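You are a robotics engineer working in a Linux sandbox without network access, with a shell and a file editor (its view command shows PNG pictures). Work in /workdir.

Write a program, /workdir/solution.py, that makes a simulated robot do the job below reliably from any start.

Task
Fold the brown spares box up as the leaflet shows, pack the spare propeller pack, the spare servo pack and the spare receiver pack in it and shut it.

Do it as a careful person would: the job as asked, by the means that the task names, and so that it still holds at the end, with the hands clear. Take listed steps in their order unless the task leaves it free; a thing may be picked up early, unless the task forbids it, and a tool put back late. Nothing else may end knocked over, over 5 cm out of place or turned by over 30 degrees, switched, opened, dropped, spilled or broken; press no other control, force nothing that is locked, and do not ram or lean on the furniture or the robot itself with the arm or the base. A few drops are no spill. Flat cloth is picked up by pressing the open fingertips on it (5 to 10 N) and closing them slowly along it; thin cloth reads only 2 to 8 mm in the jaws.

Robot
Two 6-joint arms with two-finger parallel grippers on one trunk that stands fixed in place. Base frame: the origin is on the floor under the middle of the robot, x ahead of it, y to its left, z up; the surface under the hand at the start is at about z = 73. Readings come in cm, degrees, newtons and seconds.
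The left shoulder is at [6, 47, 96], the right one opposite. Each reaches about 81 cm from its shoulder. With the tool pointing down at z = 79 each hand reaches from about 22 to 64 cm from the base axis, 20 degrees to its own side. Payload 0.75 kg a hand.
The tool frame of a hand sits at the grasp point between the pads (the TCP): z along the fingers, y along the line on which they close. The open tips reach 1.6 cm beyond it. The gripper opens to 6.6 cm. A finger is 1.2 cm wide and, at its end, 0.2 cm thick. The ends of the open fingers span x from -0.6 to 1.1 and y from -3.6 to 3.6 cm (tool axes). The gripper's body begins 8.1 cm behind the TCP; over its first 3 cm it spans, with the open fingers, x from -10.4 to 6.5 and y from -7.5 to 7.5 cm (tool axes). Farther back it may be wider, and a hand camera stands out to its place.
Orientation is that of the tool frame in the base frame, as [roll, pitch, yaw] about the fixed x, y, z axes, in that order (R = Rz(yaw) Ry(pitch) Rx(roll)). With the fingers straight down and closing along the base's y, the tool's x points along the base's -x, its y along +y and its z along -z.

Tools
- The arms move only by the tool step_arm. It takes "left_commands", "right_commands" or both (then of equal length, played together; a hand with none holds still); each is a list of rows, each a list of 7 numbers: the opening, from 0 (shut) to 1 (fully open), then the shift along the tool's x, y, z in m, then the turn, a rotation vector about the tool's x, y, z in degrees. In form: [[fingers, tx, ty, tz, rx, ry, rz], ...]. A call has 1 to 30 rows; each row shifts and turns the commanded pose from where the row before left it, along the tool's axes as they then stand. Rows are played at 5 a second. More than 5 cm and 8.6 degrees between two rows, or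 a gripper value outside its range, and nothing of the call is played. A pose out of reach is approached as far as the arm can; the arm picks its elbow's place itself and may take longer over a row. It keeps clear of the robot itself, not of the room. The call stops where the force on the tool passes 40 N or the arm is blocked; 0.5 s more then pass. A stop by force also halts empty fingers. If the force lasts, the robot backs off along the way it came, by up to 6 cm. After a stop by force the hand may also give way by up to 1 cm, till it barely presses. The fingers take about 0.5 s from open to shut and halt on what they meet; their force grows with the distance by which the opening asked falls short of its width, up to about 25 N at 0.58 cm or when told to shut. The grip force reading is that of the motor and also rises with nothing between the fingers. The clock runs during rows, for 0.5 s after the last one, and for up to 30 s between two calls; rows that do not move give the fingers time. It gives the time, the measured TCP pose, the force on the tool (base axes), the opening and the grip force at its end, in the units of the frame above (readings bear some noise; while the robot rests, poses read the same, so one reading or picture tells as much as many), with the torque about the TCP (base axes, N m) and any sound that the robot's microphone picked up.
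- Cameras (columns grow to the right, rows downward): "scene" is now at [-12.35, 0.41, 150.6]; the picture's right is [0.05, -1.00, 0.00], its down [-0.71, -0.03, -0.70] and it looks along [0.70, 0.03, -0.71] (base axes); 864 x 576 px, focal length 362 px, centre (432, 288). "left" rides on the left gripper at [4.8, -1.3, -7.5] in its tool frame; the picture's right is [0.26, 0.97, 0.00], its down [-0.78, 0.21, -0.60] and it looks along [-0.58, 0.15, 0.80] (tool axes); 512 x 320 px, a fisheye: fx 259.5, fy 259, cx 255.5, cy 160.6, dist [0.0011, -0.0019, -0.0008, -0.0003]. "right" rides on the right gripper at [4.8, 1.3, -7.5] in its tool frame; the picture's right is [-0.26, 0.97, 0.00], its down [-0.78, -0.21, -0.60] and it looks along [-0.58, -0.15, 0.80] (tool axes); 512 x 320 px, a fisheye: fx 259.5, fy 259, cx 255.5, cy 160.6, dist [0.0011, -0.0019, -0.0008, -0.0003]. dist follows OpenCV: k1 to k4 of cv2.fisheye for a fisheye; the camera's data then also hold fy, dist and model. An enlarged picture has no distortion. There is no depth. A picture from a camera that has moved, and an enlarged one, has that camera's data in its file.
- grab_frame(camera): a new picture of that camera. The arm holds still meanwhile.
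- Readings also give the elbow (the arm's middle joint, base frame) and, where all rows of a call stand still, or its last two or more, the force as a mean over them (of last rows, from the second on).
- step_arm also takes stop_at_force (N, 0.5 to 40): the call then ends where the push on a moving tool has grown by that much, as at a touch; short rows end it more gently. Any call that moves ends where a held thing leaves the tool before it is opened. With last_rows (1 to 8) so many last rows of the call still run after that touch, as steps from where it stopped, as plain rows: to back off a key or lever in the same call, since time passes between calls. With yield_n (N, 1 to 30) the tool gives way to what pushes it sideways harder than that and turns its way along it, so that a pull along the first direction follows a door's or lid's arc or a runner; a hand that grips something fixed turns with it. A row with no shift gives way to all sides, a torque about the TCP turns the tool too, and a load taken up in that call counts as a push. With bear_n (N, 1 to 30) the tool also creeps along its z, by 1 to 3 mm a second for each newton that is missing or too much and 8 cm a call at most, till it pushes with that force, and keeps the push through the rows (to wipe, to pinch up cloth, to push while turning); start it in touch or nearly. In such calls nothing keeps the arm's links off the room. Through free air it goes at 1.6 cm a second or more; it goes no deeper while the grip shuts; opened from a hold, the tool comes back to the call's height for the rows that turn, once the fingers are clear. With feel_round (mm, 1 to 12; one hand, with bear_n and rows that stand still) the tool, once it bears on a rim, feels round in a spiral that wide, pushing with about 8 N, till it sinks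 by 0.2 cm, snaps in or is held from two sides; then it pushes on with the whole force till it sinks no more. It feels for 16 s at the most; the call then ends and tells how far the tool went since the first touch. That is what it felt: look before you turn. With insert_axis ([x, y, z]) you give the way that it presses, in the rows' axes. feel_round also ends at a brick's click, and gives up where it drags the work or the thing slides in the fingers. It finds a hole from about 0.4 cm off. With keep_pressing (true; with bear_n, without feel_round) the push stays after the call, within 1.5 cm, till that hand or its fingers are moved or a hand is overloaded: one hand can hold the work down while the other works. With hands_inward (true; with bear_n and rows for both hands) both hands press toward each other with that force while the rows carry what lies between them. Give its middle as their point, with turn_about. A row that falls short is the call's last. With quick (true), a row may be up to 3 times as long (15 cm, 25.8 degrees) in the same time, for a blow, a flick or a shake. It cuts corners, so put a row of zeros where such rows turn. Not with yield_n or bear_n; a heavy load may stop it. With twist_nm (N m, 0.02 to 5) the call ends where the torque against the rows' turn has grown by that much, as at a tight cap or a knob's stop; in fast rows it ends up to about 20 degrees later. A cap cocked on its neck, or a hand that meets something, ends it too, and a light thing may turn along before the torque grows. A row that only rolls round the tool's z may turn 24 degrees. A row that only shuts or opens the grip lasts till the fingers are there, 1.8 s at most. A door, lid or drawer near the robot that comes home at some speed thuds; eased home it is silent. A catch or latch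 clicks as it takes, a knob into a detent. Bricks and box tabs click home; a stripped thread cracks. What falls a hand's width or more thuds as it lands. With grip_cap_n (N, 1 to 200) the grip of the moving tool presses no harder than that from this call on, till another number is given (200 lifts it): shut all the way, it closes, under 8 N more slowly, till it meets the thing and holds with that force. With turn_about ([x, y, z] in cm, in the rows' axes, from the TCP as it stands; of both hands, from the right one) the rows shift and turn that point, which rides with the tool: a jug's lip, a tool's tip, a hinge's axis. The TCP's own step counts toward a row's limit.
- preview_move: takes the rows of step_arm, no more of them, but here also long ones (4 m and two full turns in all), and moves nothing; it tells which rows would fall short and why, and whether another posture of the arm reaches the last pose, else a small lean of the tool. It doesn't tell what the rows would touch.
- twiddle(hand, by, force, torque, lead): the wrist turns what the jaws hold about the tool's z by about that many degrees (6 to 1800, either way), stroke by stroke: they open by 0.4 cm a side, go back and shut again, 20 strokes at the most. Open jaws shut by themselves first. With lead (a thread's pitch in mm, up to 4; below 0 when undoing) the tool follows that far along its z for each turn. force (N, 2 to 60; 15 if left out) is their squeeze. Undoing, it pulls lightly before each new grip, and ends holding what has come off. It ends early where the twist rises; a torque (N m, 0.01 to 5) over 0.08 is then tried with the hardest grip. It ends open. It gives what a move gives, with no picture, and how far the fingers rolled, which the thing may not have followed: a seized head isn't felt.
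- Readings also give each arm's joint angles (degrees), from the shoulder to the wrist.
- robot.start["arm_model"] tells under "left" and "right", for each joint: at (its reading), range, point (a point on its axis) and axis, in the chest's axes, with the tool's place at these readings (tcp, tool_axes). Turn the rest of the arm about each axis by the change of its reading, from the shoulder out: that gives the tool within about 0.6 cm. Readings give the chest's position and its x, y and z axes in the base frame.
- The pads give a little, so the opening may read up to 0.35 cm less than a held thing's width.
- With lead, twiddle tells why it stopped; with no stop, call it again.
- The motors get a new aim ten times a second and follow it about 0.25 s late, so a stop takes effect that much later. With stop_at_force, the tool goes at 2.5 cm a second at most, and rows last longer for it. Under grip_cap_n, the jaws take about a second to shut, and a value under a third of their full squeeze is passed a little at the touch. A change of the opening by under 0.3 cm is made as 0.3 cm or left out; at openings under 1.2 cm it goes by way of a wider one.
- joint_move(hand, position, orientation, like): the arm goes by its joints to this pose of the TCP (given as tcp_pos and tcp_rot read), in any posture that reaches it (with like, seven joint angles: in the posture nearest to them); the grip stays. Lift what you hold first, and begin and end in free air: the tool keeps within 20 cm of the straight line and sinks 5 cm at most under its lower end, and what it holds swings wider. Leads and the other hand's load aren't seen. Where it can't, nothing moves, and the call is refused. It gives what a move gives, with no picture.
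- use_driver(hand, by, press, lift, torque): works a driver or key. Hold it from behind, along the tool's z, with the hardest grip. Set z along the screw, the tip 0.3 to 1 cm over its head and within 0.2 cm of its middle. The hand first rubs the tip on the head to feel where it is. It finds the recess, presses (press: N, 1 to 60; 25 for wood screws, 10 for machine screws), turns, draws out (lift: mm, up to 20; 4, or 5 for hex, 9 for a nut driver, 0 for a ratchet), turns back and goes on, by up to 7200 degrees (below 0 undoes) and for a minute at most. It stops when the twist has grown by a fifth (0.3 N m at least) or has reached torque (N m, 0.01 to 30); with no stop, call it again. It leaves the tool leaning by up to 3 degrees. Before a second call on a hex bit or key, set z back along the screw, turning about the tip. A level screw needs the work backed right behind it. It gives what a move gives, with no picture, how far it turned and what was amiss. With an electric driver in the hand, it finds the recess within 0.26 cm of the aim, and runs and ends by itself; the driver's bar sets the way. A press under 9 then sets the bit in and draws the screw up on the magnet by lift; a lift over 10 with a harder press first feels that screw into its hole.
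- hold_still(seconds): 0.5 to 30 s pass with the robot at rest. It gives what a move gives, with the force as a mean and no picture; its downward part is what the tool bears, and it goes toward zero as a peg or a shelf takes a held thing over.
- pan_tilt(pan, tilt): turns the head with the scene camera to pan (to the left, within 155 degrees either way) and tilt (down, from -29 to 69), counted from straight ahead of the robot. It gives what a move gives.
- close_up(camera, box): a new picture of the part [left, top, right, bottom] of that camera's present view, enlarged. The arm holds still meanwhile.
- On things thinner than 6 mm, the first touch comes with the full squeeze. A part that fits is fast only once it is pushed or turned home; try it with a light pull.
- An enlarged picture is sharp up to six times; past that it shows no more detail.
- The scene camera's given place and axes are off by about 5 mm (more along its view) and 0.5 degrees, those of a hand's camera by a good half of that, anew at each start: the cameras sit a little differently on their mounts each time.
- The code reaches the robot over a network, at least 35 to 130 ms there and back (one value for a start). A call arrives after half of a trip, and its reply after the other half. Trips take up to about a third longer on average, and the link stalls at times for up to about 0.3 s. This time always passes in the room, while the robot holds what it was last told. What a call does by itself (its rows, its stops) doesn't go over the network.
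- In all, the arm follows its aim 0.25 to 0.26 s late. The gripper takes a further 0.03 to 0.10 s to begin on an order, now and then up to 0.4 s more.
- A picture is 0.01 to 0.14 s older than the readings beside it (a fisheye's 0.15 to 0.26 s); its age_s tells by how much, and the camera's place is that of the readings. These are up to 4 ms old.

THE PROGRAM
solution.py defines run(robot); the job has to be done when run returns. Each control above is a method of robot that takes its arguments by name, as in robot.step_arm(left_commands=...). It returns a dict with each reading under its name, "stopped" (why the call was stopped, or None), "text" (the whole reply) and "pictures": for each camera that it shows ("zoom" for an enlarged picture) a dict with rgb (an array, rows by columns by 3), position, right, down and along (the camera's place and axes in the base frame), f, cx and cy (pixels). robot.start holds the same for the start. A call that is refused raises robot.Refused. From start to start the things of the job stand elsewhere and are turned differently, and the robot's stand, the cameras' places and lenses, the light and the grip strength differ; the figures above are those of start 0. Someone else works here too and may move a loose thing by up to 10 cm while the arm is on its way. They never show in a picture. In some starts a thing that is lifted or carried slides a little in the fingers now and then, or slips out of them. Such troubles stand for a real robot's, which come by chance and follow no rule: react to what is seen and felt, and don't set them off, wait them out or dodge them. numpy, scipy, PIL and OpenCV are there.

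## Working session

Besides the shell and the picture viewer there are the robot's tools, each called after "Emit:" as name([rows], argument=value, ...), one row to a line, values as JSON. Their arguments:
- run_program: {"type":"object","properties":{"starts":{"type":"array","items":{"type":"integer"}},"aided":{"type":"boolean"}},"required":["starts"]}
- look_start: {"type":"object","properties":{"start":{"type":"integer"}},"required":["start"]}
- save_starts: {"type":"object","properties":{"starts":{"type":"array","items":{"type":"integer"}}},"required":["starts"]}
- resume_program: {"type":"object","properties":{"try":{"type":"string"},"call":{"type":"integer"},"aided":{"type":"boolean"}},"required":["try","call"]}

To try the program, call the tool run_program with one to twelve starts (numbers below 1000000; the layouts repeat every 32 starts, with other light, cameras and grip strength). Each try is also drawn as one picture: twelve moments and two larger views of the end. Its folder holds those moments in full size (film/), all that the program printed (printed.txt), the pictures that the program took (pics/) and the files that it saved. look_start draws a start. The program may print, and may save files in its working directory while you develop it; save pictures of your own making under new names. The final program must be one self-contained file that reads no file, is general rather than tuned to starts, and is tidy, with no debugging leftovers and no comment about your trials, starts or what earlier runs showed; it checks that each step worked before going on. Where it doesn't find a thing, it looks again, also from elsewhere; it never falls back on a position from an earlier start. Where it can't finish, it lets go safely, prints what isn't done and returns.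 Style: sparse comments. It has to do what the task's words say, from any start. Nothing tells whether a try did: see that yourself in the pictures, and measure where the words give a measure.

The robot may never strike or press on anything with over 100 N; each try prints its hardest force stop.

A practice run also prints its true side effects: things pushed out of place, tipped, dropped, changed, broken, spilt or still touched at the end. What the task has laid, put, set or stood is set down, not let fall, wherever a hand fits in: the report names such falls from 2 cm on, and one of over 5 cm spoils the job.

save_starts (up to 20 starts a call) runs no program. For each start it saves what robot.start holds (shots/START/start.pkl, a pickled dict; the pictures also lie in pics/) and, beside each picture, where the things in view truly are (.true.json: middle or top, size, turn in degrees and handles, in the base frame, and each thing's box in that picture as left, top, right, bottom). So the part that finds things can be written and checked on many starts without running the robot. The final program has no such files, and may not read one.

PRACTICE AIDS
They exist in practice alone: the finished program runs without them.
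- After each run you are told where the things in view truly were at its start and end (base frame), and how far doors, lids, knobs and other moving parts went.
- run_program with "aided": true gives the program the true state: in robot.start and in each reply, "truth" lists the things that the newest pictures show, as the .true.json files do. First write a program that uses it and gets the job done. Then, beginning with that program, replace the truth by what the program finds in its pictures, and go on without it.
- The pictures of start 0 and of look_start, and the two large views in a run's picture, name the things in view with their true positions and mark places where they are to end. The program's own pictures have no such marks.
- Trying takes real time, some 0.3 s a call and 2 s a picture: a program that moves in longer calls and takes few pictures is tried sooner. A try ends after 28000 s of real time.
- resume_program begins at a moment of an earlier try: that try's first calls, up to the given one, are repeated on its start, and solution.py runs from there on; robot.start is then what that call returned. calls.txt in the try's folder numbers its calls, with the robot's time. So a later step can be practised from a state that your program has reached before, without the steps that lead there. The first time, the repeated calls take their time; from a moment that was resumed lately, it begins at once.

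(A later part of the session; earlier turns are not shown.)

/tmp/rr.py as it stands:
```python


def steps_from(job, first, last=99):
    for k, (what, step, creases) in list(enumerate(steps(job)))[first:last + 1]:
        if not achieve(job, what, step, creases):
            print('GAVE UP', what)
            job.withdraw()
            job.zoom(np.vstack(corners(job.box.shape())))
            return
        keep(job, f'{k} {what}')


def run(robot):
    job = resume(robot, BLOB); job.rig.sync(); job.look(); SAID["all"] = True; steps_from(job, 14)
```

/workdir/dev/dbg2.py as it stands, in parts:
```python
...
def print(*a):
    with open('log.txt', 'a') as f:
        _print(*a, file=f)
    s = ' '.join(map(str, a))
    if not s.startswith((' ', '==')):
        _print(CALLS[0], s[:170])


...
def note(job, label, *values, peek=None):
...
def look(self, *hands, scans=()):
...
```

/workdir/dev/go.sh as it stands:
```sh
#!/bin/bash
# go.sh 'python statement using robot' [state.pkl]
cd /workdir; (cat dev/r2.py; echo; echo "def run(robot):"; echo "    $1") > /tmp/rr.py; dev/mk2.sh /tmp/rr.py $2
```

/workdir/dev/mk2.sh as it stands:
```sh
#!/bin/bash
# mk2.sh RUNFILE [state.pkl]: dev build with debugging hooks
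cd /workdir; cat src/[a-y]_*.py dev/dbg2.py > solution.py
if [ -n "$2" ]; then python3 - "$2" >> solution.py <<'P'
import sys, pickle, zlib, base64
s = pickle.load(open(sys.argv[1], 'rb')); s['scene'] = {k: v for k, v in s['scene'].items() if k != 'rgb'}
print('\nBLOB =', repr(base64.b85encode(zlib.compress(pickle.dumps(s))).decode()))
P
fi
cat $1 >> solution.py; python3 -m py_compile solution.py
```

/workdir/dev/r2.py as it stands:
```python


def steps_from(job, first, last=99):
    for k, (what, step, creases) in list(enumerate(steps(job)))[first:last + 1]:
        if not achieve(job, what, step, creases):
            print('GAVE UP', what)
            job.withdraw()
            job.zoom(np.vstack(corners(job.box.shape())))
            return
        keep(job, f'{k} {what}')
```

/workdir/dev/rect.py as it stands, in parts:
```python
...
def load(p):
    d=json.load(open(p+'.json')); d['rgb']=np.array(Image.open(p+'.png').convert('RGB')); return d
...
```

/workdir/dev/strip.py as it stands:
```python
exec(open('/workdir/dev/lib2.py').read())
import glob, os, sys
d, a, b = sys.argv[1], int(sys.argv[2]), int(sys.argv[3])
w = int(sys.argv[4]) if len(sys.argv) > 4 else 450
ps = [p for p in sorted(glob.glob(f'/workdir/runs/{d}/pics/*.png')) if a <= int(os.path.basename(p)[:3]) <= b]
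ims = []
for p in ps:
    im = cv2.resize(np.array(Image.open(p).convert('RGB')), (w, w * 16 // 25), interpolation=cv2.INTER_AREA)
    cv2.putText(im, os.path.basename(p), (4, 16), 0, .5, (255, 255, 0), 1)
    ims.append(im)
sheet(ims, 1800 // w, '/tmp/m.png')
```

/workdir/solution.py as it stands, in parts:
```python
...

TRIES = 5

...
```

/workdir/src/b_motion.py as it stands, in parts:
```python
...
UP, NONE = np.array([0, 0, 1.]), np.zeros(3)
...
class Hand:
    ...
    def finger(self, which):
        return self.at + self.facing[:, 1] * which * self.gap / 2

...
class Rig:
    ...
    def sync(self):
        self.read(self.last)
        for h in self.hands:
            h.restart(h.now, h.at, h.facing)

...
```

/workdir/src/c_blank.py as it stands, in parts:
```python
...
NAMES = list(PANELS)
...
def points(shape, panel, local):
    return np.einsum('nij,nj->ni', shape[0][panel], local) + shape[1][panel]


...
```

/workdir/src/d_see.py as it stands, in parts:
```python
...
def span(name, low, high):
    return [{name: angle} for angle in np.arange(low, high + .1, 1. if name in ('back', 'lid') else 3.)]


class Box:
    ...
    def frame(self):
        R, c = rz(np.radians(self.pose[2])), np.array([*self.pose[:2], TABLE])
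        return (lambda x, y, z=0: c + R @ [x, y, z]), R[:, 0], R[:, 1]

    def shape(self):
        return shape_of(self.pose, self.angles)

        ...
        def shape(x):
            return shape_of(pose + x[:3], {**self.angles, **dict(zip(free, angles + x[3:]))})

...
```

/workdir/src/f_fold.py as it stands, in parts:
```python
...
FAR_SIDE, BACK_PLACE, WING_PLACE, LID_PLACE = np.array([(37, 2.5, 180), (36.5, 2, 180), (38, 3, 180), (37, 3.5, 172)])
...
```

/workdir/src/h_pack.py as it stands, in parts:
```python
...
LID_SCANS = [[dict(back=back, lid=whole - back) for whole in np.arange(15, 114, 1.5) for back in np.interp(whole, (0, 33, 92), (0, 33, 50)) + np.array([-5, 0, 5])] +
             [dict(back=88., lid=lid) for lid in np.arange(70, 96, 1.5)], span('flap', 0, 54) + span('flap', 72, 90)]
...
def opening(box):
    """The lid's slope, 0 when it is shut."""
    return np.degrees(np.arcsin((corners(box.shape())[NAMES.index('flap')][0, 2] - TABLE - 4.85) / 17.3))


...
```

```bash
cd /workdir && dev/go.sh 'steps_from(Job(robot), 0, 1)'; sed -n 1,14p runs/125_start367/printed.txt; python3 dev/strip.py 125_start381 601 640 360
```

```text
fold up the front wall: stopped in row 6 (left hand): the force on the tool passed its limit at 40 N (the readings are from after the stop); the commanded pose is now the measured one
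pack the propeller pack: the propeller pack does not lie in its place
The box is folded, packed and shut.
```

Emit:
run_program(starts=[381], aided=true)

```text
start 381: the program ran to its end; ended at 161 s after 130 calls; force stops 0; side effects: none; picture: runs/126_start381/film.png
truly, at the start (base frame, cm): brown spares box middle [41.4, 6.1, 73.1], turned 151.0 degrees; spare propeller pack middle [34.3, -35.6, 73.9], turned -62.0 degrees; brown spares box inside top [41.4, 6.0, 73.3], turned 151.0 degrees; spare servo pack middle [30.3, 26.2, 74.0], turned 106.0 degrees; spare receiver pack middle [56.8, 28.0, 74.0], turned -168.0 degrees; brown spares box right lid wing middle [21.6, -8.9, 73.1], turned to 0.0 degrees (shut 90.0, open 0.0); brown spares box lid middle [30.5, -13.5, 73.1], turned to 0.0 degrees (shut 90.0, open 0.0); brown spares box back wall middle [35.8, -3.9, 73.1], turned to -0.0 degrees (shut 90.0, open 0.0); brown spares box right back ear middle [26.3, 1.5, 73.1], turned to 0.0 degrees (shut 90.0, open 0.0); brown spares box inner wall middle [49.7, 20.9, 73.1], turned to 0.0 degrees (shut 90.0, open 0.0); brown spares box right front ear middle [37.6, 21.8, 73.1], turned to -0.0 degrees (shut 90.0, open 0.0); brown spares box wall top middle [48.4, 18.6, 73.1], turned to -0.0 degrees (shut 90.0, open 0.0); brown spares box front wall middle [47.1, 16.2, 73.1], turned to -0.0 degrees (shut 90.0, open 0.0); brown spares box left lid wing middle [39.1, -18.7, 73.1], turned to 0.0 degrees (shut 90.0, open 0.0); brown spares box lid flap middle [25.3, -22.7, 73.1], turned to 0.0 degrees (shut 90.0, open 0.0); brown spares box left back ear middle [45.5, -9.2, 73.1], turned to 0.0 degrees (shut 90.0, open 0.0)
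truly, at the end (base frame, cm): brown spares box middle [41.4, 6.1, 73.1], turned 151.0 degrees; spare propeller pack middle [34.2, -42.2, 73.9], turned 0.0 degrees; brown spares box inside top [41.4, 6.0, 73.3], turned 151.0 degrees; spare servo pack middle [30.3, 29.7, 74.0], turned 45.0 degrees; spare receiver pack middle [54.2, 30.6, 74.0], turned 180.0 degrees; brown spares box lid flap middle [25.3, -22.7, 73.1], turned to 0.0 degrees (shut 90.0, open 0.0); brown spares box right front ear middle [37.6, 21.8, 73.1], turned to -0.0 degrees (shut 90.0, open 0.0); brown spares box left lid wing middle [39.1, -18.7, 73.1], turned to 0.0 degrees (shut 90.0, open 0.0); brown spares box lid middle [30.5, -13.5, 73.1], turned to 0.0 degrees (shut 90.0, open 0.0); brown spares box right side middle [31.8, 11.5, 73.1], turned to 0.0 degrees (shut 90.0, open 0.0); brown spares box right lid wing middle [21.6, -8.9, 73.1], turned to 0.0 degrees (shut 90.0, open 0.0); brown spares box inner wall middle [49.7, 20.9, 73.1], turned to 0.0 degrees (shut 90.0, open 0.0); brown spares box wall top middle [48.4, 18.6, 73.1], turned to -0.0 degrees (shut 90.0, open 0.0); brown spares box front wall middle [47.1, 16.2, 73.1], turned to -0.0 degrees (shut 90.0, open 0.0)
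truly, parts that move: brown spares box right lid wing turns from 90 (shut) to 0 (open) degrees: 0 at the start, 0 to 0 on the way, 0 at the end; brown spares box lid turns from 90 (shut) to 0 (open) degrees: 0 at the start, 0 to 0 on the way, 0 at the end; brown spares box back wall turns from 90 (shut) to 0 (open) degrees: -0 at the start, -0 to -0 on the way, -0 at the end; brown spares box right back ear turns from 90 (shut) to 0 (open) degrees: 0 at the start, 0 to 0 on the way, 0 at the end; brown spares box inner wall turns from 90 (shut) to 0 (open) degrees: 0 at the start, 0 to 0 on the way, 0 at the end; brown spares box right front ear turns from 90 (shut) to 0 (open) degrees: -0 at the start, -0 to -0 on the way, -0 at the end; brown spares box wall top turns from 90 (shut) to 0 (open) degrees: -0 at the start, -0 to -0 on the way, -0 at the end; brown spares box front wall turns from 90 (shut) to 0 (open) degrees: -0 at the start, -0 to -0 on the way, -0 at the end
```

```bash
cd /workdir && cat >> dev/r2.py <<'EOF'


def as_packed(job, back=32, lid=2):
    box = job.box
    held = {'front': 90, 'top': 88, 'inner': 91, **{(name, s): 90 for name in ('side', 'front ear') for s in (1, -1)}}
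    box.angles.update(held)
    box.locked = set(held)
    box.angles.update({(n, s): 90 for n in ('back ear', 'wing') for s in (1, -1)}, back=back, lid=lid, flap=52)
    box.pose = LID_PLACE.astype(float)
    job.holding = None
    job.rig.sync()
    job.look()
    return job
EOF
ls runs/126_start381; dev/go.sh 'steps_from(as_packed(resume(robot, BLOB)), 17)' runs/126_start381/state_1.pkl
```

```text
calls.txt
film
film.png
log.txt
looks.pkl
pics
printed.txt
solution.py
state_130.pkl
state_67.pklTraceback (most recent call last):
  File "<stdin>", line 2, in <module>
FileNotFoundError: [Errno 2] No such file or directory: 'runs/126_start381/state_1.pkl'
```

Emit:
resume_program(try="125_start381", call=497, aided=true)

```text
start 381: the program crashed; ended at 847 s after 0 calls; force stops 0; side effects: none; picture: runs/127_start381/film.png
truly, at the start (base frame, cm): brown spares box middle [41.4, 6.1, 73.1], turned 151.0 degrees; spare propeller pack middle [34.3, -35.6, 73.9], turned -62.0 degrees; brown spares box inside top [41.4, 6.0, 73.3], turned 151.0 degrees; spare servo pack middle [30.3, 26.2, 74.0], turned 106.0 degrees; spare receiver pack middle [56.8, 28.0, 74.0], turned -168.0 degrees; brown spares box right lid wing middle [21.6, -8.9, 73.1], turned to 0.0 degrees (shut 90.0, open 0.0); brown spares box lid middle [30.5, -13.5, 73.1], turned to 0.0 degrees (shut 90.0, open 0.0); brown spares box back wall middle [35.8, -3.9, 73.1], turned to -0.0 degrees (shut 90.0, open 0.0); brown spares box right back ear middle [26.3, 1.5, 73.1], turned to 0.0 degrees (shut 90.0, open 0.0); brown spares box inner wall middle [49.7, 20.9, 73.1], turned to 0.0 degrees (shut 90.0, open 0.0); brown spares box right front ear middle [37.6,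 21.8, 73.1], turned to -0.0 degrees (shut 90.0, open 0.0); brown spares box wall top middle [48.4, 18.6, 73.1], turned to -0.0 degrees (shut 90.0, open 0.0); brown spares box front wall middle [47.1, 16.2, 73.1], turned to -0.0 degrees (shut 90.0, open 0.0); brown spares box left lid wing middle [39.1, -18.7, 73.1], turned to 0.0 degrees (shut 90.0, open 0.0); brown spares box lid flap middle [25.3, -22.7, 73.1], turned to 0.0 degrees (shut 90.0, open 0.0); brown spares box left back ear middle [45.5, -9.2, 73.1], turned to 0.0 degrees (shut 90.0, open 0.0)
truly, at the end (base frame, cm): brown spares box middle [37.3, 3.3, 73.1], turned 173.0 degrees; spare propeller pack middle [36.6, -1.1, 74.2], turned 173.0 degrees; brown spares box inside top [37.3, 3.2, 73.3], turned 173.0 degrees; spare servo pack middle [34.3, 7.1, 74.3], turned 83.0 degrees; spare receiver pack middle [40.7, 5.8, 74.3], turned 83.0 degrees; brown spares box lid flap middle [34.0, -24.1, 87.2], turned to 52.5 degrees (shut 90.0, open 0.0); brown spares box right lid wing middle [26.9, -15.1, 82.2], turned to 93.1 degrees (shut 90.0, open 0.0); brown spares box lid middle [34.9, -16.8, 80.5], turned to 1.3 degrees (shut 90.0, open 0.0); brown spares box left lid wing middle [43.1, -17.1, 82.2], turned to 92.0 degrees (shut 90.0, open 0.0); brown spares box right front ear middle [32.7, 12.8, 75.5], turned to 89.6 degrees (shut 90.0, open 0.0); brown spares box wall top middle [38.4, 12.1, 77.9], turned to 82.3 degrees (shut 90.0, open 0.0); brown spares box front wall middle [38.4, 12.4, 75.5], turned to 89.4 degrees (shut 90.0, open 0.0); brown spares box inner wall middle [38.3, 11.7, 75.6], turned to 96.8 degrees (shut 90.0, open 0.0); brown spares box left front ear middle [44.0, 11.4, 75.5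], turned to 89.6 degrees (shut 90.0, open 0.0)
truly, parts that move: brown spares box right lid wing turns from 90 (shut) to 0 (open) degrees: 0 at the start, -0.3 to 155.5 on the way, 93.1 at the end; brown spares box lid turns from 90 (shut) to 0 (open) degrees: 0 at the start, -7.2 to 14.6 on the way, 1.3 at the end; brown spares box back wall turns from 90 (shut) to 0 (open) degrees: -0 at the start, -0.2 to 33.3 on the way, 32.6 at the end; brown spares box right back ear turns from 90 (shut) to 0 (open) degrees: 0 at the start, -34.8 to 159.5 on the way, 91.1 at the end; brown spares box inner wall turns from 90 (shut) to 0 (open) degrees: 0 at the start, 0 to 110.9 on the way, 96.8 at the end; brown spares box right front ear turns from 90 (shut) to 0 (open) degrees: -0 at the start, -34.9 to 158.6 on the way, 89.6 at the end; brown spares box wall top turns from 90 (shut) to 0 (open) degrees: -0 at the start, -0 to 87.6 on the way, 82.3 at the end; brown spares box front wall turns from 90 (shut) to 0 (open) degrees: -0 at the start, -0 to 90.6 on the way, 89.4 at the end
Traceback (most recent call last):
  File "solution.py", line 1972, in run
    steps_from(as_packed(resume(robot, BLOB)), 17)
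                                       ^^^^
NameError: name 'BLOB' is not defined
```

```bash
cd /workdir && cut -c1-190 runs/127_start381/log.txt | head -70
```

```text
cut: runs/127_start381/log.txt: No such file or directory
```

```bash
cd /workdir; dev/go.sh 'steps_from(as_packed(resume(robot, BLOB)), 17)' runs/126_start381/state_130.pkl; sed -i 's/^TRIES = 5/TRIES = 2/' solution.py
```

```text
(no output)
```

Emit:
resume_program(try="125_start381", call=497, aided=true)

```text
start 381: the program ran to its end; ended at 904 s after 44 calls; force stops 0; side effects: none; picture: runs/128_start381/film.png
truly, at the start (base frame, cm): brown spares box middle [41.4, 6.1, 73.1], turned 151.0 degrees; spare propeller pack middle [34.3, -35.6, 73.9], turned -62.0 degrees; brown spares box inside top [41.4, 6.0, 73.3], turned 151.0 degrees; spare servo pack middle [30.3, 26.2, 74.0], turned 106.0 degrees; spare receiver pack middle [56.8, 28.0, 74.0], turned -168.0 degrees; brown spares box right lid wing middle [21.6, -8.9, 73.1], turned to 0.0 degrees (shut 90.0, open 0.0); brown spares box lid middle [30.5, -13.5, 73.1], turned to 0.0 degrees (shut 90.0, open 0.0); brown spares box back wall middle [35.8, -3.9, 73.1], turned to -0.0 degrees (shut 90.0, open 0.0); brown spares box right back ear middle [26.3, 1.5, 73.1], turned to 0.0 degrees (shut 90.0, open 0.0); brown spares box inner wall middle [49.7, 20.9, 73.1], turned to 0.0 degrees (shut 90.0, open 0.0); brown spares box right front ear middle [37.6, 21.8, 73.1], turned to -0.0 degrees (shut 90.0, open 0.0); brown spares box wall top middle [48.4, 18.6, 73.1], turned to -0.0 degrees (shut 90.0, open 0.0); brown spares box front wall middle [47.1, 16.2, 73.1], turned to -0.0 degrees (shut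 90.0, open 0.0); brown spares box left lid wing middle [39.1, -18.7, 73.1], turned to 0.0 degrees (shut 90.0, open 0.0); brown spares box lid flap middle [25.3, -22.7, 73.1], turned to 0.0 degrees (shut 90.0, open 0.0); brown spares box left back ear middle [45.5, -9.2, 73.1], turned to 0.0 degrees (shut 90.0, open 0.0)
truly, at the end (base frame, cm): brown spares box middle [37.4, 4.3, 73.1], turned 174.0 degrees; brown spares box inside top [37.4, 4.1, 73.3], turned 174.0 degrees; brown spares box right front ear middle [32.7, 13.7, 75.5], turned to 89.6 degrees (shut 90.0, open 0.0); brown spares box wall top middle [38.4, 13.1, 77.9], turned to 82.3 degrees (shut 90.0, open 0.0); brown spares box front wall middle [38.5, 13.4, 75.5], turned to 89.4 degrees (shut 90.0, open 0.0); brown spares box inner wall middle [38.4, 12.7, 75.6], turned to 96.8 degrees (shut 90.0, open 0.0); brown spares box lid flap middle [38.3, 12.2, 75.3], turned to 85.0 degrees (shut 90.0, open 0.0); brown spares box right side middle [28.8, 5.2, 75.5], turned to 89.6 degrees (shut 90.0, open 0.0)
truly, parts that move: brown spares box right lid wing turns from 90 (shut) to 0 (open) degrees: 0 at the start, 0 to 93.1 on the way, 93 at the end; brown spares box lid turns from 90 (shut) to 0 (open) degrees: 0 at the start, 0 to 94.7 on the way, 94.7 at the end; brown spares box back wall turns from 90 (shut) to 0 (open) degrees: -0 at the start, -0 to 90.6 on the way, 87.5 at the end; brown spares box right back ear turns from 90 (shut) to 0 (open) degrees: 0 at the start, 0 to 91.1 on the way, 89.4 at the end; brown spares box inner wall turns from 90 (shut) to 0 (open) degrees: 0 at the start, 0 to 96.8 on the way, 96.8 at the end; brown spares box right front ear turns from 90 (shut)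 to 0 (open) degrees: -0 at the start, -0 to 89.6 on the way, 89.6 at the end; brown spares box wall top turns from 90 (shut) to 0 (open) degrees: -0 at the start, -0 to 82.3 on the way, 82.3 at the end; brown spares box front wall turns from 90 (shut) to 0 (open) degrees: -0 at the start, -0 to 89.5 on the way, 89.4 at the end
```

```bash
cd /workdir && cut -c1-190 runs/128_start381/log.txt | head -60
```

```text
 131 look 36.8,3.6,173 e[-0.5 0.3 0.3] q0.83 fw=89 top=82(+6) iw=97(-6) rw=93 lw=92 flap=52
 133 find propeller head True true 36.6,-1.1,173 z74.2 tilt0 e[-0.3 0.3 0.8]
 134 find servo head True true 34.3,7.1,83 z74.3 tilt0 e[-0.3 0.4 0.1]
 135 find receiver head True true 40.7,5.8,83 z74.3 tilt0 e[-0.5 0.4 -0.1]
 140 look 36.9,3.6,173 e[-0.4 0.3 0.3] q0.78 rs=90 ls=91 rbe=91 lbe=91 bw=33
 146 look 36.9,3.7,173 e[-0.5 0.3 0.1] q0.73 bw=91 lid=68 flap=52(-3)
 146 opening 21.45 [-2.9 -5 3.3] 
 148 A on [-9.4 10.1] [-2.5 0 -0.8] [-3.8 3.9 1.9] rfe=90 flap=60
 151 tuck [-8.5 9.9 1.5 4.9 9.2 -2.9] flap=77
 153 tuck [-7.9 9.9 2.1 6.8 9.2 -2.6] flap=91
 155 tuck [-7.6 9.1 2.7 6 9.2 -2.3] flap=102
 157 tuck [-7.6 8.2 3.1 2.1 9.2 -2] lid=67 flap=106
 159 tuck [-7.7 7.2 3 2 9.2 -1.6] lid=73
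 161 tuck [-7.7 6.4 2.9 2.7 9.2 -1.4] lid=78 flap=111
  >>162 stopped in row 3 (left hand): the held thing left the tool; the commanded pose is now the measured one
 164 tuck [-7.8 5.3 2.5 0.7 9.2 -1.2] lid=82 flap=114
 167 look 37.0,4.5,174 e[-0.5 0.3 0.5] q0.83 rfe=90 bw=87 lid=86 flap=91(-17)
 169 down [1 -2 2.6] 4.42 lid=95 flap=85
 173 look 36.9,4.6,174 e[-0.5 0.3 -0.3] q0.73 bw=88 lid=95(-4) flap=85(-7)
 174 find propeller head False true 36.8,-0.1,174 z74.2 tilt0 e[0 0 0]
 174 find servo head False true 34.4,8.1,84 z74.3 tilt0 e[0 0 0]
 174 find receiver head False true 40.8,6.8,83 z74.3 tilt0 e[0 0 0]
== 17 shut the lid @174
```

```bash
cd /workdir && cat >> dev/r2.py <<'EOF'


def probe(job):
    box, rig = job.box, job.rig
    held = {'front': 90, 'top': 88, 'inner': 91, **{(name, s): 90 for name in ('side', 'front ear') for s in (1, -1)}}
    box.angles.update(held)
    box.locked = set(held)
    box.angles.update({(n, s): 90 for n in ('back ear', 'wing') for s in (1, -1)}, back=89, lid=69, flap=52)
    box.pose = np.array([36.9, 3.6, 173])
    rig.sync()
    P, ex, ey = box.frame()
    for h in rig.hands:
        note(job, h.name, [(h.finger(1) - P(0, 0)) @ v for v in (ex, ey, UP)], h.gap, h.felt)
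    job.look(rig.A, scans=[span('lid', 45, 84)])
    spot = points(box.shape(), [NAMES.index('flap')], np.array([[0, 33.8, 0]]))[0] - P(0, 0)
    note(job, 'opening', opening(box), (spot @ ey, spot[2]), box.angles['flap'], peek=rig.A)
EOF
dev/go.sh 'probe(resume(robot, BLOB))' runs/126_start381/state_130.pkl
```

```text
(no output)
```

Emit:
resume_program(try="125_start381", call=513, aided=true)

```text
start 381: the program ran to its end; ended at 872 s after 3 calls; force stops 0; side effects: spares box lid is still touched; spares box flap is still touched; picture: runs/129_start381/film.png
truly, at the start (base frame, cm): brown spares box middle [41.4, 6.1, 73.1], turned 151.0 degrees; spare propeller pack middle [34.3, -35.6, 73.9], turned -62.0 degrees; brown spares box inside top [41.4, 6.0, 73.3], turned 151.0 degrees; spare servo pack middle [30.3, 26.2, 74.0], turned 106.0 degrees; spare receiver pack middle [56.8, 28.0, 74.0], turned -168.0 degrees; brown spares box right lid wing middle [21.6, -8.9, 73.1], turned to 0.0 degrees (shut 90.0, open 0.0); brown spares box lid middle [30.5, -13.5, 73.1], turned to 0.0 degrees (shut 90.0, open 0.0); brown spares box back wall middle [35.8, -3.9, 73.1], turned to -0.0 degrees (shut 90.0, open 0.0); brown spares box right back ear middle [26.3, 1.5, 73.1], turned to 0.0 degrees (shut 90.0, open 0.0); brown spares box inner wall middle [49.7, 20.9, 73.1], turned to 0.0 degrees (shut 90.0, open 0.0); brown spares box right front ear middle [37.6, 21.8, 73.1], turned to -0.0 degrees (shut 90.0, open 0.0); brown spares box wall top middle [48.4, 18.6, 73.1], turned to -0.0 degrees (shut 90.0, open 0.0); brown spares box front wall middle [47.1, 16.2, 73.1], turned to -0.0 degrees (shut 90.0, open 0.0); brown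 spares box left lid wing middle [39.1, -18.7, 73.1], turned to 0.0 degrees (shut 90.0, open 0.0); brown spares box lid flap middle [25.3, -22.7, 73.1], turned to 0.0 degrees (shut 90.0, open 0.0); brown spares box left back ear middle [45.5, -9.2, 73.1], turned to 0.0 degrees (shut 90.0, open 0.0)
truly, at the end (base frame, cm): brown spares box middle [37.3, 3.4, 73.1], turned 173.0 degrees; spare servo pack middle [34.3, 7.1, 74.3], turned 83.0 degrees; brown spares box lid flap middle [38.4, 11.8, 83.0], turned to 60.9 degrees (shut 90.0, open 0.0); brown spares box lid middle [37.2, 2.3, 81.0], turned to 68.0 degrees (shut 90.0, open 0.0); brown spares box back wall middle [36.2, -5.7, 75.5], turned to 90.5 degrees (shut 90.0, open 0.0); brown spares box wall top middle [38.4, 12.2, 77.9], turned to 82.3 degrees (shut 90.0, open 0.0); brown spares box right back ear middle [30.3, -4.6, 75.5], turned to 91.1 degrees (shut 90.0, open 0.0); brown spares box right lid wing middle [29.3, 4.3, 79.4], turned to 93.1 degrees (shut 90.0, open 0.0); brown spares box inner wall middle [38.4, 11.8, 75.6], turned to 96.8 degrees (shut 90.0, open 0.0); brown spares box front wall middle [38.4, 12.5, 75.5], turned to 89.4 degrees (shut 90.0, open 0.0); brown spares box left lid wing middle [45.4, 2.3, 79.4], turned to 92.0 degrees (shut 90.0, open 0.0); brown spares box right front ear middle [32.7, 12.9, 75.5], turned to 89.6 degrees (shut 90.0, open 0.0); brown spares box right side middle [28.7, 4.4, 75.5], turned to 89.6 degrees (shut 90.0, open 0.0); leaflet middle [70.8, -1.2, 86.3], turned -93.0 degrees
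truly, parts that move: brown spares box right lid wing turns from 90 (shut) to 0 (open) degrees: 0 at the start, 0 to 93.1 on the way, 93.1 at the end; brown spares box lid turns from 90 (shut) to 0 (open) degrees: 0 at the start, 0 to 68 on the way, 68 at the end; brown spares box back wall turns from 90 (shut) to 0 (open) degrees: -0 at the start, -0 to 90.6 on the way, 90.5 at the end; brown spares box right back ear turns from 90 (shut) to 0 (open) degrees: 0 at the start, 0 to 91.1 on the way, 91.1 at the end; brown spares box inner wall turns from 90 (shut) to 0 (open) degrees: 0 at the start, 0 to 96.8 on the way, 96.8 at the end; brown spares box right front ear turns from 90 (shut) to 0 (open) degrees: -0 at the start, -0 to 89.6 on the way, 89.6 at the end; brown spares box wall top turns from 90 (shut) to 0 (open) degrees: -0 at the start, -0 to 82.3 on the way, 82.3 at the end; brown spares box front wall turns from 90 (shut) to 0 (open) degrees: -0 at the start, -0 to 89.5 on the way, 89.4 at the end
```

```bash
cd /workdir && cut -c1-190 runs/129_start381/log.txt | head; python3 dev/strip.py 129_start381 0 999 600
```

```text
 130 left [0.2 -9 9.8] 3.56 [-4.3 3.6 2.8] 
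 130 right [0.4 4.8 6.7] 0.00 [-2.4 -4.6 2.2] 
 132 look 36.9,3.6,173 e[-0.4 0.2 0.1] q0.74 rfe=90 fw=89 top=82(+6) iw=97(-6) rbe=91 lbe=91 bw=90 lid=68 rw=93(-3) lw=92(-2) flap=61(-3)
 133 opening 21.07 [-9.2 9.6] 57.66 
```

View /tmp/m.png

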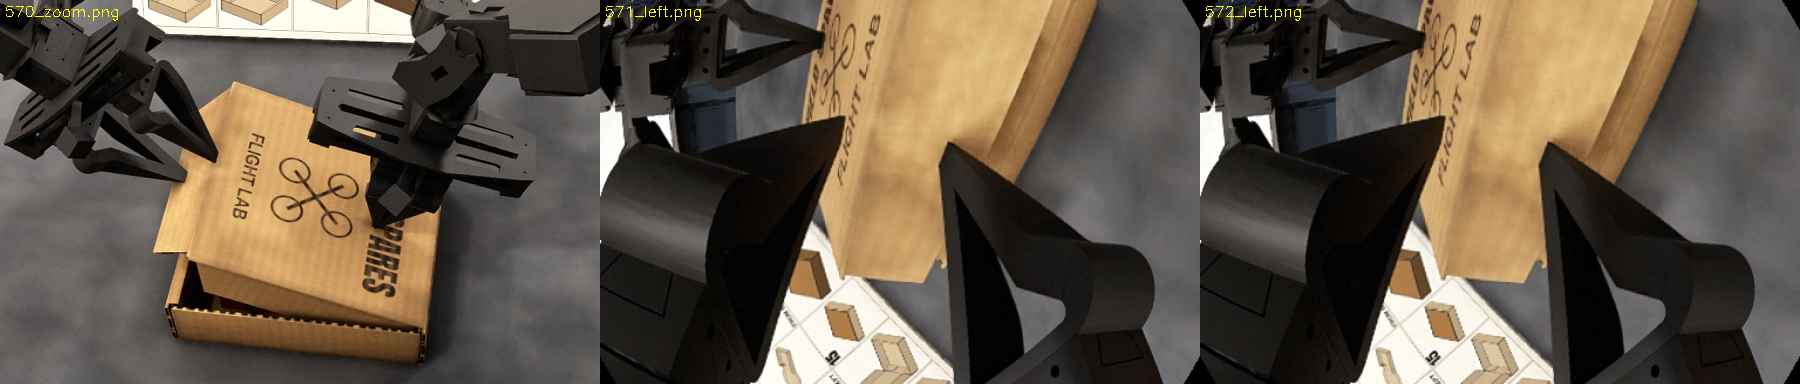

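Emit:
resume_program(try="125_start381", call=516, aided=true)

```text
start 381: the program ran to its end; ended at 878 s after 3 calls; force stops 0; side effects: spares box back is still touched; spares box flap is still touched; picture: runs/130_start381/film.png
truly, at the start (base frame, cm): brown spares box middle [41.4, 6.1, 73.1], turned 151.0 degrees; spare propeller pack middle [34.3, -35.6, 73.9], turned -62.0 degrees; brown spares box inside top [41.4, 6.0, 73.3], turned 151.0 degrees; spare servo pack middle [30.3, 26.2, 74.0], turned 106.0 degrees; spare receiver pack middle [56.8, 28.0, 74.0], turned -168.0 degrees; brown spares box right lid wing middle [21.6, -8.9, 73.1], turned to 0.0 degrees (shut 90.0, open 0.0); brown spares box lid middle [30.5, -13.5, 73.1], turned to 0.0 degrees (shut 90.0, open 0.0); brown spares box back wall middle [35.8, -3.9, 73.1], turned to -0.0 degrees (shut 90.0, open 0.0); brown spares box right back ear middle [26.3, 1.5, 73.1], turned to 0.0 degrees (shut 90.0, open 0.0); brown spares box inner wall middle [49.7, 20.9, 73.1], turned to 0.0 degrees (shut 90.0, open 0.0); brown spares box right front ear middle [37.6, 21.8, 73.1], turned to -0.0 degrees (shut 90.0, open 0.0); brown spares box wall top middle [48.4, 18.6, 73.1], turned to -0.0 degrees (shut 90.0, open 0.0); brown spares box front wall middle [47.1, 16.2, 73.1], turned to -0.0 degrees (shut 90.0, open 0.0); brown spares box left lid wing middle [39.1, -18.7, 73.1], turned to 0.0 degrees (shut 90.0, open 0.0); brown spares box lid flap middle [25.3, -22.7, 73.1], turned to 0.0 degrees (shut 90.0, open 0.0); brown spares box left back ear middle [45.5, -9.2, 73.1], turned to 0.0 degrees (shut 90.0, open 0.0)
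truly, at the end (base frame, cm): brown spares box middle [37.5, 3.6, 73.1], turned 173.0 degrees; spare servo pack middle [34.4, 7.4, 74.3], turned 83.0 degrees; spare receiver pack middle [40.9, 6.0, 74.3], turned 83.0 degrees; brown spares box lid flap middle [38.4, 10.9, 83.0], turned to 91.2 degrees (shut 90.0, open 0.0); brown spares box back wall middle [36.3, -5.5, 75.5], turned to 89.5 degrees (shut 90.0, open 0.0); brown spares box right back ear middle [30.4, -4.3, 75.5], turned to 91.1 degrees (shut 90.0, open 0.0); brown spares box wall top middle [38.6, 12.4, 77.9], turned to 82.3 degrees (shut 90.0, open 0.0); brown spares box inner wall middle [38.6, 12.0, 75.6], turned to 96.8 degrees (shut 90.0, open 0.0); brown spares box lid middle [37.3, 2.3, 81.3], turned to 66.7 degrees (shut 90.0, open 0.0); brown spares box front wall middle [38.7, 12.7, 75.5], turned to 89.4 degrees (shut 90.0, open 0.0); brown spares box right front ear middle [32.9, 13.1, 75.5], turned to 89.6 degrees (shut 90.0, open 0.0); brown spares box left lid wing middle [45.5, 2.3, 79.8], turned to 92.0 degrees (shut 90.0, open 0.0); brown spares box right lid wing middle [29.4, 4.4, 79.8], turned to 93.1 degrees (shut 90.0, open 0.0); brown spares box right side middle [28.9, 4.7, 75.5], turned to 89.6 degrees (shut 90.0, open 0.0); brown spares box left side middle [46.0, 2.5, 75.5], turned to 90.9 degrees (shut 90.0, open 0.0); leaflet middle [70.8, -1.2, 86.3], turned -93.0 degrees
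truly, parts that move: brown spares box right lid wing turns from 90 (shut) to 0 (open) degrees: 0 at the start, 0 to 93.1 on the way, 93.1 at the end; brown spares box lid turns from 90 (shut) to 0 (open) degrees: 0 at the start, 0 to 68 on the way, 66.7 at the end; brown spares box back wall turns from 90 (shut) to 0 (open) degrees: -0 at the start, -0 to 90.5 on the way, 89.5 at the end; brown spares box right back ear turns from 90 (shut) to 0 (open) degrees: 0 at the start, 0 to 91.1 on the way, 91.1 at the end; brown spares box inner wall turns from 90 (shut) to 0 (open) degrees: 0 at the start, 0 to 96.8 on the way, 96.8 at the end; brown spares box right front ear turns from 90 (shut) to 0 (open) degrees: -0 at the start, -0 to 89.6 on the way, 89.6 at the end; brown spares box wall top turns from 90 (shut) to 0 (open) degrees: -0 at the start, -0 to 82.3 on the way, 82.3 at the end; brown spares box front wall turns from 90 (shut) to 0 (open) degrees: -0 at the start, -0 to 89.4 on the way, 89.4 at the end
```

```bash
cd /workdir && cut -c1-190 runs/130_start381/log.txt | head; python3 dev/strip.py 130_start381 0 999 600
```

```text
 130 left [-0 -8 9.7] 3.56 [-4 6 2.8] 
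 130 right [0.2 9.2 3.8] 0.00 [-4.4 -7 3.7] 
 132 look 37.0,3.8,173 e[-0.5 0.2 -0.5] q0.73 rs=90 ls=91 rfe=90 fw=89 top=82(+6) iw=97(-6) rbe=91 bw=89 lid=67 rw=93(-3) lw=92(-2) flap=91(-39)
 133 opening 23.44 [-9.3 10.6] 51.86 
```

View /tmp/m.png

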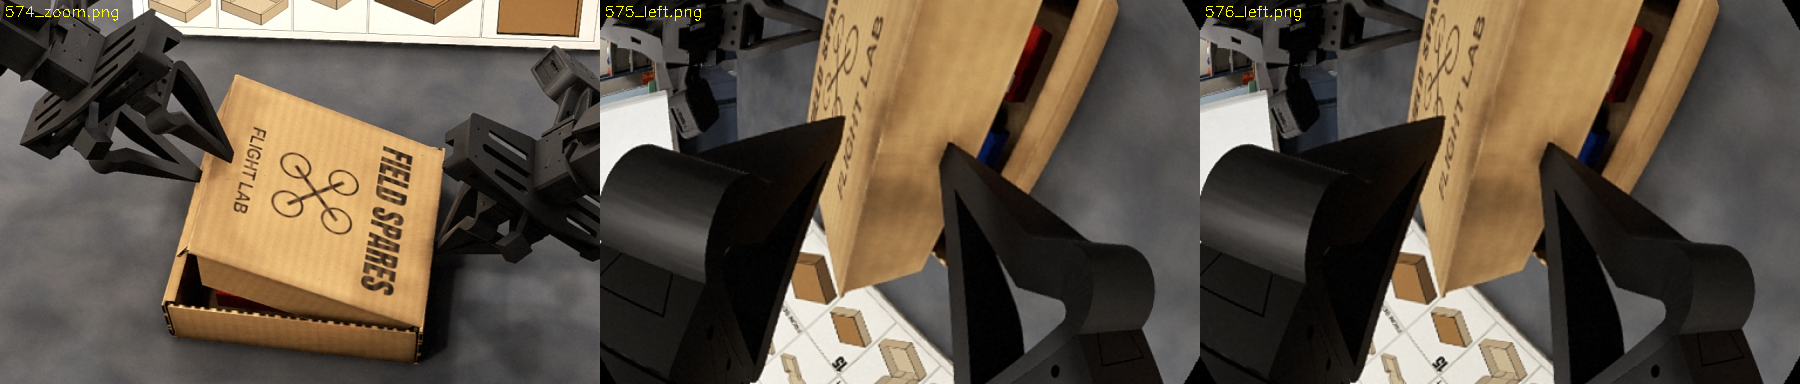

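Emit:
resume_program(try="125_start381", call=519, aided=true)

```text
start 381: the program ran to its end; ended at 882 s after 3 calls; force stops 0; side effects: spares box back is still touched; spares box lid is still touched; spares box flap is still touched; picture: runs/131_start381/film.png
truly, at the start (base frame, cm): brown spares box middle [41.4, 6.1, 73.1], turned 151.0 degrees; spare propeller pack middle [34.3, -35.6, 73.9], turned -62.0 degrees; brown spares box inside top [41.4, 6.0, 73.3], turned 151.0 degrees; spare servo pack middle [30.3, 26.2, 74.0], turned 106.0 degrees; spare receiver pack middle [56.8, 28.0, 74.0], turned -168.0 degrees; brown spares box right lid wing middle [21.6, -8.9, 73.1], turned to 0.0 degrees (shut 90.0, open 0.0); brown spares box lid middle [30.5, -13.5, 73.1], turned to 0.0 degrees (shut 90.0, open 0.0); brown spares box back wall middle [35.8, -3.9, 73.1], turned to -0.0 degrees (shut 90.0, open 0.0); brown spares box right back ear middle [26.3, 1.5, 73.1], turned to 0.0 degrees (shut 90.0, open 0.0); brown spares box inner wall middle [49.7, 20.9, 73.1], turned to 0.0 degrees (shut 90.0, open 0.0); brown spares box right front ear middle [37.6, 21.8, 73.1], turned to -0.0 degrees (shut 90.0, open 0.0); brown spares box wall top middle [48.4, 18.6, 73.1], turned to -0.0 degrees (shut 90.0, open 0.0); brown spares box front wall middle [47.1, 16.2, 73.1], turned to -0.0 degrees (shut 90.0, open 0.0); brown spares box left lid wing middle [39.1, -18.7, 73.1], turned to 0.0 degrees (shut 90.0, open 0.0); brown spares box lid flap middle [25.3, -22.7, 73.1], turned to 0.0 degrees (shut 90.0, open 0.0); brown spares box left back ear middle [45.5, -9.2, 73.1], turned to 0.0 degrees (shut 90.0, open 0.0)
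truly, at the end (base frame, cm): brown spares box middle [37.6, 3.6, 73.1], turned 172.0 degrees; spare servo pack middle [34.5, 7.4, 74.3], turned 82.0 degrees; spare receiver pack middle [41.0, 6.1, 74.3], turned 82.0 degrees; brown spares box lid flap middle [38.5, 10.8, 82.8], turned to 91.3 degrees (shut 90.0, open 0.0); brown spares box back wall middle [36.3, -5.6, 75.5], turned to 86.8 degrees (shut 90.0, open 0.0); brown spares box wall top middle [38.7, 12.4, 77.9], turned to 82.3 degrees (shut 90.0, open 0.0); brown spares box right back ear middle [30.4, -4.3, 75.5], turned to 91.1 degrees (shut 90.0, open 0.0); brown spares box inner wall middle [38.7, 12.0, 75.6], turned to 96.8 degrees (shut 90.0, open 0.0); brown spares box front wall middle [38.8, 12.7, 75.5], turned to 89.4 degrees (shut 90.0, open 0.0); brown spares box lid middle [37.4, 2.2, 81.2], turned to 70.2 degrees (shut 90.0, open 0.0); brown spares box right front ear middle [33.0, 13.1, 75.5], turned to 89.6 degrees (shut 90.0, open 0.0); brown spares box left lid wing middle [45.6, 2.1, 79.7], turned to 92.0 degrees (shut 90.0, open 0.0); brown spares box right lid wing middle [29.5, 4.2, 79.7], turned to 93.1 degrees (shut 90.0, open 0.0); brown spares box left side middle [46.1, 2.5, 75.5], turned to 90.9 degrees (shut 90.0, open 0.0); brown spares box right side middle [29.0, 4.8, 75.5], turned to 89.6 degrees (shut 90.0, open 0.0); leaflet middle [70.8, -1.2, 86.3], turned -93.0 degrees
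truly, parts that move: brown spares box right lid wing turns from 90 (shut) to 0 (open) degrees: 0 at the start, 0 to 93.1 on the way, 93.1 at the end; brown spares box lid turns from 90 (shut) to 0 (open) degrees: 0 at the start, 0 to 70.2 on the way, 70.2 at the end; brown spares box back wall turns from 90 (shut) to 0 (open) degrees: -0 at the start, -0 to 90.5 on the way, 86.8 at the end; brown spares box right back ear turns from 90 (shut) to 0 (open) degrees: 0 at the start, 0 to 91.1 on the way, 91.1 at the end; brown spares box inner wall turns from 90 (shut) to 0 (open) degrees: 0 at the start, 0 to 96.8 on the way, 96.8 at the end; brown spares box right front ear turns from 90 (shut) to 0 (open) degrees: -0 at the start, -0 to 89.6 on the way, 89.6 at the end; brown spares box wall top turns from 90 (shut) to 0 (open) degrees: -0 at the start, -0 to 82.3 on the way, 82.3 at the end; brown spares box front wall turns from 90 (shut) to 0 (open) degrees: -0 at the start, -0 to 89.4 on the way, 89.4 at the end
```

```bash
cd /workdir && cut -c1-190 runs/131_start381/log.txt | head; python3 dev/strip.py 131_start381 0 999 500; for r in 123_start246 123_start262 124_start320; do tail -32 runs/$r/calls.txt | awk '{printf "%s %s %s| ", $1, $2, substr($4,1,5)} END{print ""}'; done
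```

```text
 130 left [-0.1 -7.7 7.5] 4.42 [-1.3 3.6 9] 
 130 right [0.1 9.3 3.7] 0.00 [-4.9 -8 3.8] 
 132 look 37.1,3.8,172 e[-0.4 0.2 0.4] q0.70 rs=90 ls=91 rfe=90 fw=89 top=82(+6) iw=97(-6) rbe=91 bw=87 lid=70 rw=93(-3) lw=92(-2) flap=91(-39)
 133 opening 22.79 [-9.2 10.4] 52.18 
488 875.0 joint| 489 875.1 close| 490 875.3 grab_| 491 875.4 grab_| 492 879.7 step_| 493 883.5 step_| 494 886.5 step_| 495 890.0 step_| 496 890.0 close| 497 890.2 grab_| 498 893.3 step_| 499 893.4 close| 500 893.5 grab_| 501 898.6 step_| 502 902.5 step_| 503 903.5 step_| 504 904.7 step_| 505 905.9 step_| 506 907.0 step_| 507 908.2 step_| 508 909.4 step_| 509 911.3 step_| 510 912.9 step_| 511 914.7 step_| 512 914.8 close| 513 914.9 grab_| 514 919.2 step_| 515 922.2 step_| 516 924.1 joint| 517 926.1 joint| 518 926.2 close| 519 929.7 close| 
450 834.5 close| 451 834.7 close| 452 835.0 close| 453 837.1 joint| 454 839.3 joint| 455 839.4 close| 456 839.5 grab_| 457 839.6 grab_| 458 844.0 step_| 459 847.8 step_| 460 850.7 step_| 461 854.1 step_| 462 854.2 close| 463 854.3 grab_| 464 858.6 step_| 465 862.4 step_| 466 863.6 step_| 467 864.8 step_| 468 865.9 step_| 469 867.1 step_| 470 868.3 step_| 471 870.0 step_| 472 871.1 step_| 473 872.9 step_| 474 873.0 close| 475 873.1 grab_| 476 876.7 step_| 477 879.8 step_| 478 881.5 joint| 479 883.5 joint| 480 883.6 close| 481 887.4 close| 
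462 822.7 close| 463 822.9 close| 464 823.0 close| 465 825.2 joint| 466 827.4 joint| 467 827.5 close| 468 827.6 grab_| 469 827.7 grab_| 470 831.9 step_| 471 835.7 step_| 472 838.7 step_| 473 842.0 step_| 474 842.1 close| 475 842.3 grab_| 476 846.5 step_| 477 850.3 step_| 478 851.2 step_| 479 852.4 step_| 480 853.8 step_| 481 854.9 step_| 482 856.1 step_| 483 857.3 step_| 484 858.5 step_| 485 860.2 step_| 486 860.3 close| 487 860.4 grab_| 488 863.9 step_| 489 866.9 step_| 490 868.6 joint| 491 870.7 joint| 492 870.8 close| 493 874.3 close| 
```

View /tmp/m.png

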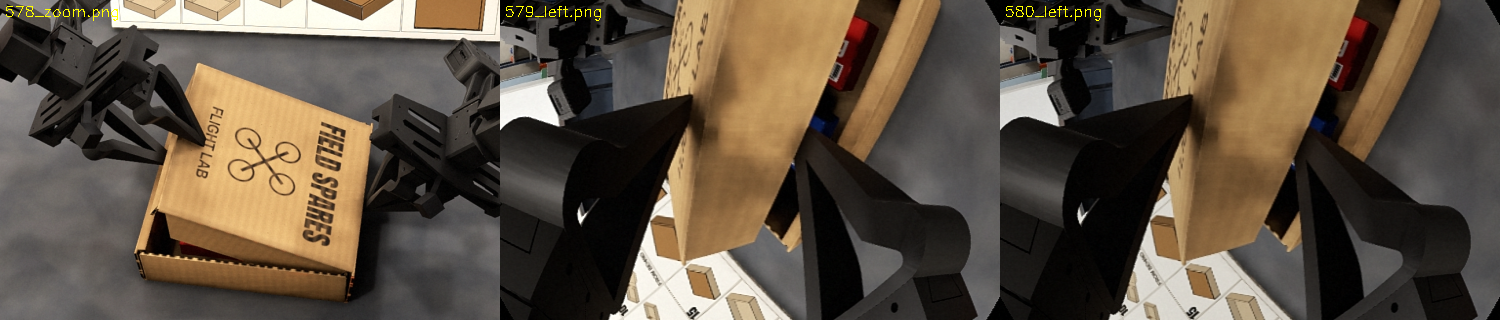

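```bash
cd /workdir
cat >> dev/r2.py <<'EOF'


def probe2(job):
    box, rig = job.box, job.rig
    held = {'front': 90, 'top': 88, 'inner': 91, **{(name, s): 90 for name in ('side', 'front ear') for s in (1, -1)}}
    box.locked = set(held)
    rig.sync()
    for pose, back, lid, flap in (((37.1, 4, 173), 88, 84, 88), ((37.1, 4, 173), 86, 76, 20), ((36, 6, 176), 86, 76, 20), ((37.1, 1, 170), 86, 76, 20)):
        box.angles.update(held)
        box.angles.update({(n, s): 90 for n in ('back ear', 'wing') for s in (1, -1)}, back=back, lid=lid, flap=flap)
        box.pose = np.array(pose, float)
        try:
            job.look(scans=LID_SCANS)
        except Stuck as e:
            note(job, str(e))
EOF
dev/go.sh 'probe2(resume(robot, BLOB))' runs/126_start381/state_130.pkl
```

```text
(no output)
```

Emit:
resume_program(try="125_start381", call=531, aided=true)

```text
start 381: the program ran to its end; ended at 935 s after 6 calls; force stops 0; side effects: none; picture: runs/132_start381/film.png
truly, at the start (base frame, cm): brown spares box middle [41.4, 6.1, 73.1], turned 151.0 degrees; spare propeller pack middle [34.3, -35.6, 73.9], turned -62.0 degrees; brown spares box inside top [41.4, 6.0, 73.3], turned 151.0 degrees; spare servo pack middle [30.3, 26.2, 74.0], turned 106.0 degrees; spare receiver pack middle [56.8, 28.0, 74.0], turned -168.0 degrees; brown spares box right lid wing middle [21.6, -8.9, 73.1], turned to 0.0 degrees (shut 90.0, open 0.0); brown spares box lid middle [30.5, -13.5, 73.1], turned to 0.0 degrees (shut 90.0, open 0.0); brown spares box back wall middle [35.8, -3.9, 73.1], turned to -0.0 degrees (shut 90.0, open 0.0); brown spares box right back ear middle [26.3, 1.5, 73.1], turned to 0.0 degrees (shut 90.0, open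 0.0); brown spares box inner wall middle [49.7, 20.9, 73.1], turned to 0.0 degrees (shut 90.0, open 0.0); brown spares box right front ear middle [37.6, 21.8, 73.1], turned to -0.0 degrees (shut 90.0, open 0.0); brown spares box wall top middle [48.4, 18.6, 73.1], turned to -0.0 degrees (shut 90.0, open 0.0); brown spares box front wall middle [47.1, 16.2, 73.1], turned to -0.0 degrees (shut 90.0, open 0.0); brown spares box left lid wing middle [39.1, -18.7, 73.1], turned to 0.0 degrees (shut 90.0, open 0.0); brown spares box lid flap middle [25.3, -22.7, 73.1], turned to 0.0 degrees (shut 90.0, open 0.0); brown spares box left back ear middle [45.5, -9.2, 73.1], turned to 0.0 degrees (shut 90.0, open 0.0)
truly, at the end (base frame, cm): brown spares box middle [37.8, 5.7, 73.1], turned 173.0 degrees; spare propeller pack middle [37.1, 1.2, 74.2], turned 173.0 degrees; brown spares box inside top [37.8, 5.5, 73.3], turned 173.0 degrees; spare servo pack middle [34.8, 9.4, 74.3], turned 83.0 degrees; spare receiver pack middle [41.3, 8.1, 74.3], turned 82.0 degrees; brown spares box right front ear middle [33.3, 15.2, 75.5], turned to 89.6 degrees (shut 90.0, open 0.0); brown spares box wall top middle [39.0, 14.5, 77.9], turned to 82.2 degrees (shut 90.0, open 0.0); brown spares box lid flap middle [36.7, -3.3, 95.3], turned to 37.8 degrees (shut 90.0, open 0.0); brown spares box front wall middle [39.0, 14.8, 75.5], turned to 89.4 degrees (shut 90.0, open 0.0); brown spares box inner wall middle [38.9, 14.1, 75.6], turned to 96.8 degrees (shut 90.0, open 0.0); brown spares box lid middle [36.4, -5.5, 85.3], turned to 47.0 degrees (shut 90.0, open 0.0); brown spares box right lid wing middle [28.6, -2.6, 85.4], turned to 92.4 degrees (shut 90.0, open 0.0); brown spares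 box right side middle [29.3, 6.8, 75.5], turned to 89.6 degrees (shut 90.0, open 0.0)
truly, parts that move: brown spares box right lid wing turns from 90 (shut) to 0 (open) degrees: 0 at the start, 0 to 93.1 on the way, 92.4 at the end; brown spares box lid turns from 90 (shut) to 0 (open) degrees: 0 at the start, 0 to 85.8 on the way, 47 at the end; brown spares box back wall turns from 90 (shut) to 0 (open) degrees: -0 at the start, -0 to 88.5 on the way, 49.2 at the end; brown spares box right back ear turns from 90 (shut) to 0 (open) degrees: 0 at the start, 0 to 91.1 on the way, 89.1 at the end; brown spares box inner wall turns from 90 (shut) to 0 (open) degrees: 0 at the start, 0 to 96.8 on the way, 96.8 at the end; brown spares box right front ear turns from 90 (shut) to 0 (open) degrees: -0 at the start, -0 to 89.6 on the way, 89.6 at the end; brown spares box wall top turns from 90 (shut) to 0 (open) degrees: -0 at the start, -0 to 82.3 on the way, 82.2 at the end; brown spares box front wall turns from 90 (shut) to 0 (open) degrees: -0 at the start, -0 to 89.4 on the way, 89.4 at the end
```

```bash
cd /workdir && cut -c1-220 runs/132_start381/log.txt | head; python3 - <<'EOF'
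import json
for k in ('577', '586'):
    j = json.load(open(f'/workdir/runs/125_start381/pics/{k}_zoom.json')); print(k, {a: b for a, b in j.items() if a in ('f', 'cx', 'cy', 'box')})
EOF
```

```text
 131 look 37.0,3.2,173 e[-0.8 -2.5 -0] q0.60 rs=90 rfe=90 fw=89 top=82(+6) iw=97(-6) lid=47(+43) rw=92(-2) flap=38(-42)
 132 look 37.0,3.2,173 e[-0.8 -2.5 -0.1] q0.58 lid=47(+43) flap=38(-38)
 135 look 37.4,6.0,173 e[-0.4 0.3 -0.3] q0.72 lid=47(+2) flap=38(-7)
 136 look 36.9,3.2,173 e[-0.9 -2.5 -0.1] q0.58 lid=47(+43) flap=38(-38)
577 {'f': 1943.9, 'cx': 550.4, 'cy': 296.1}
586 {'f': 1386.7, 'cx': 314.9, 'cy': 341.8}
```

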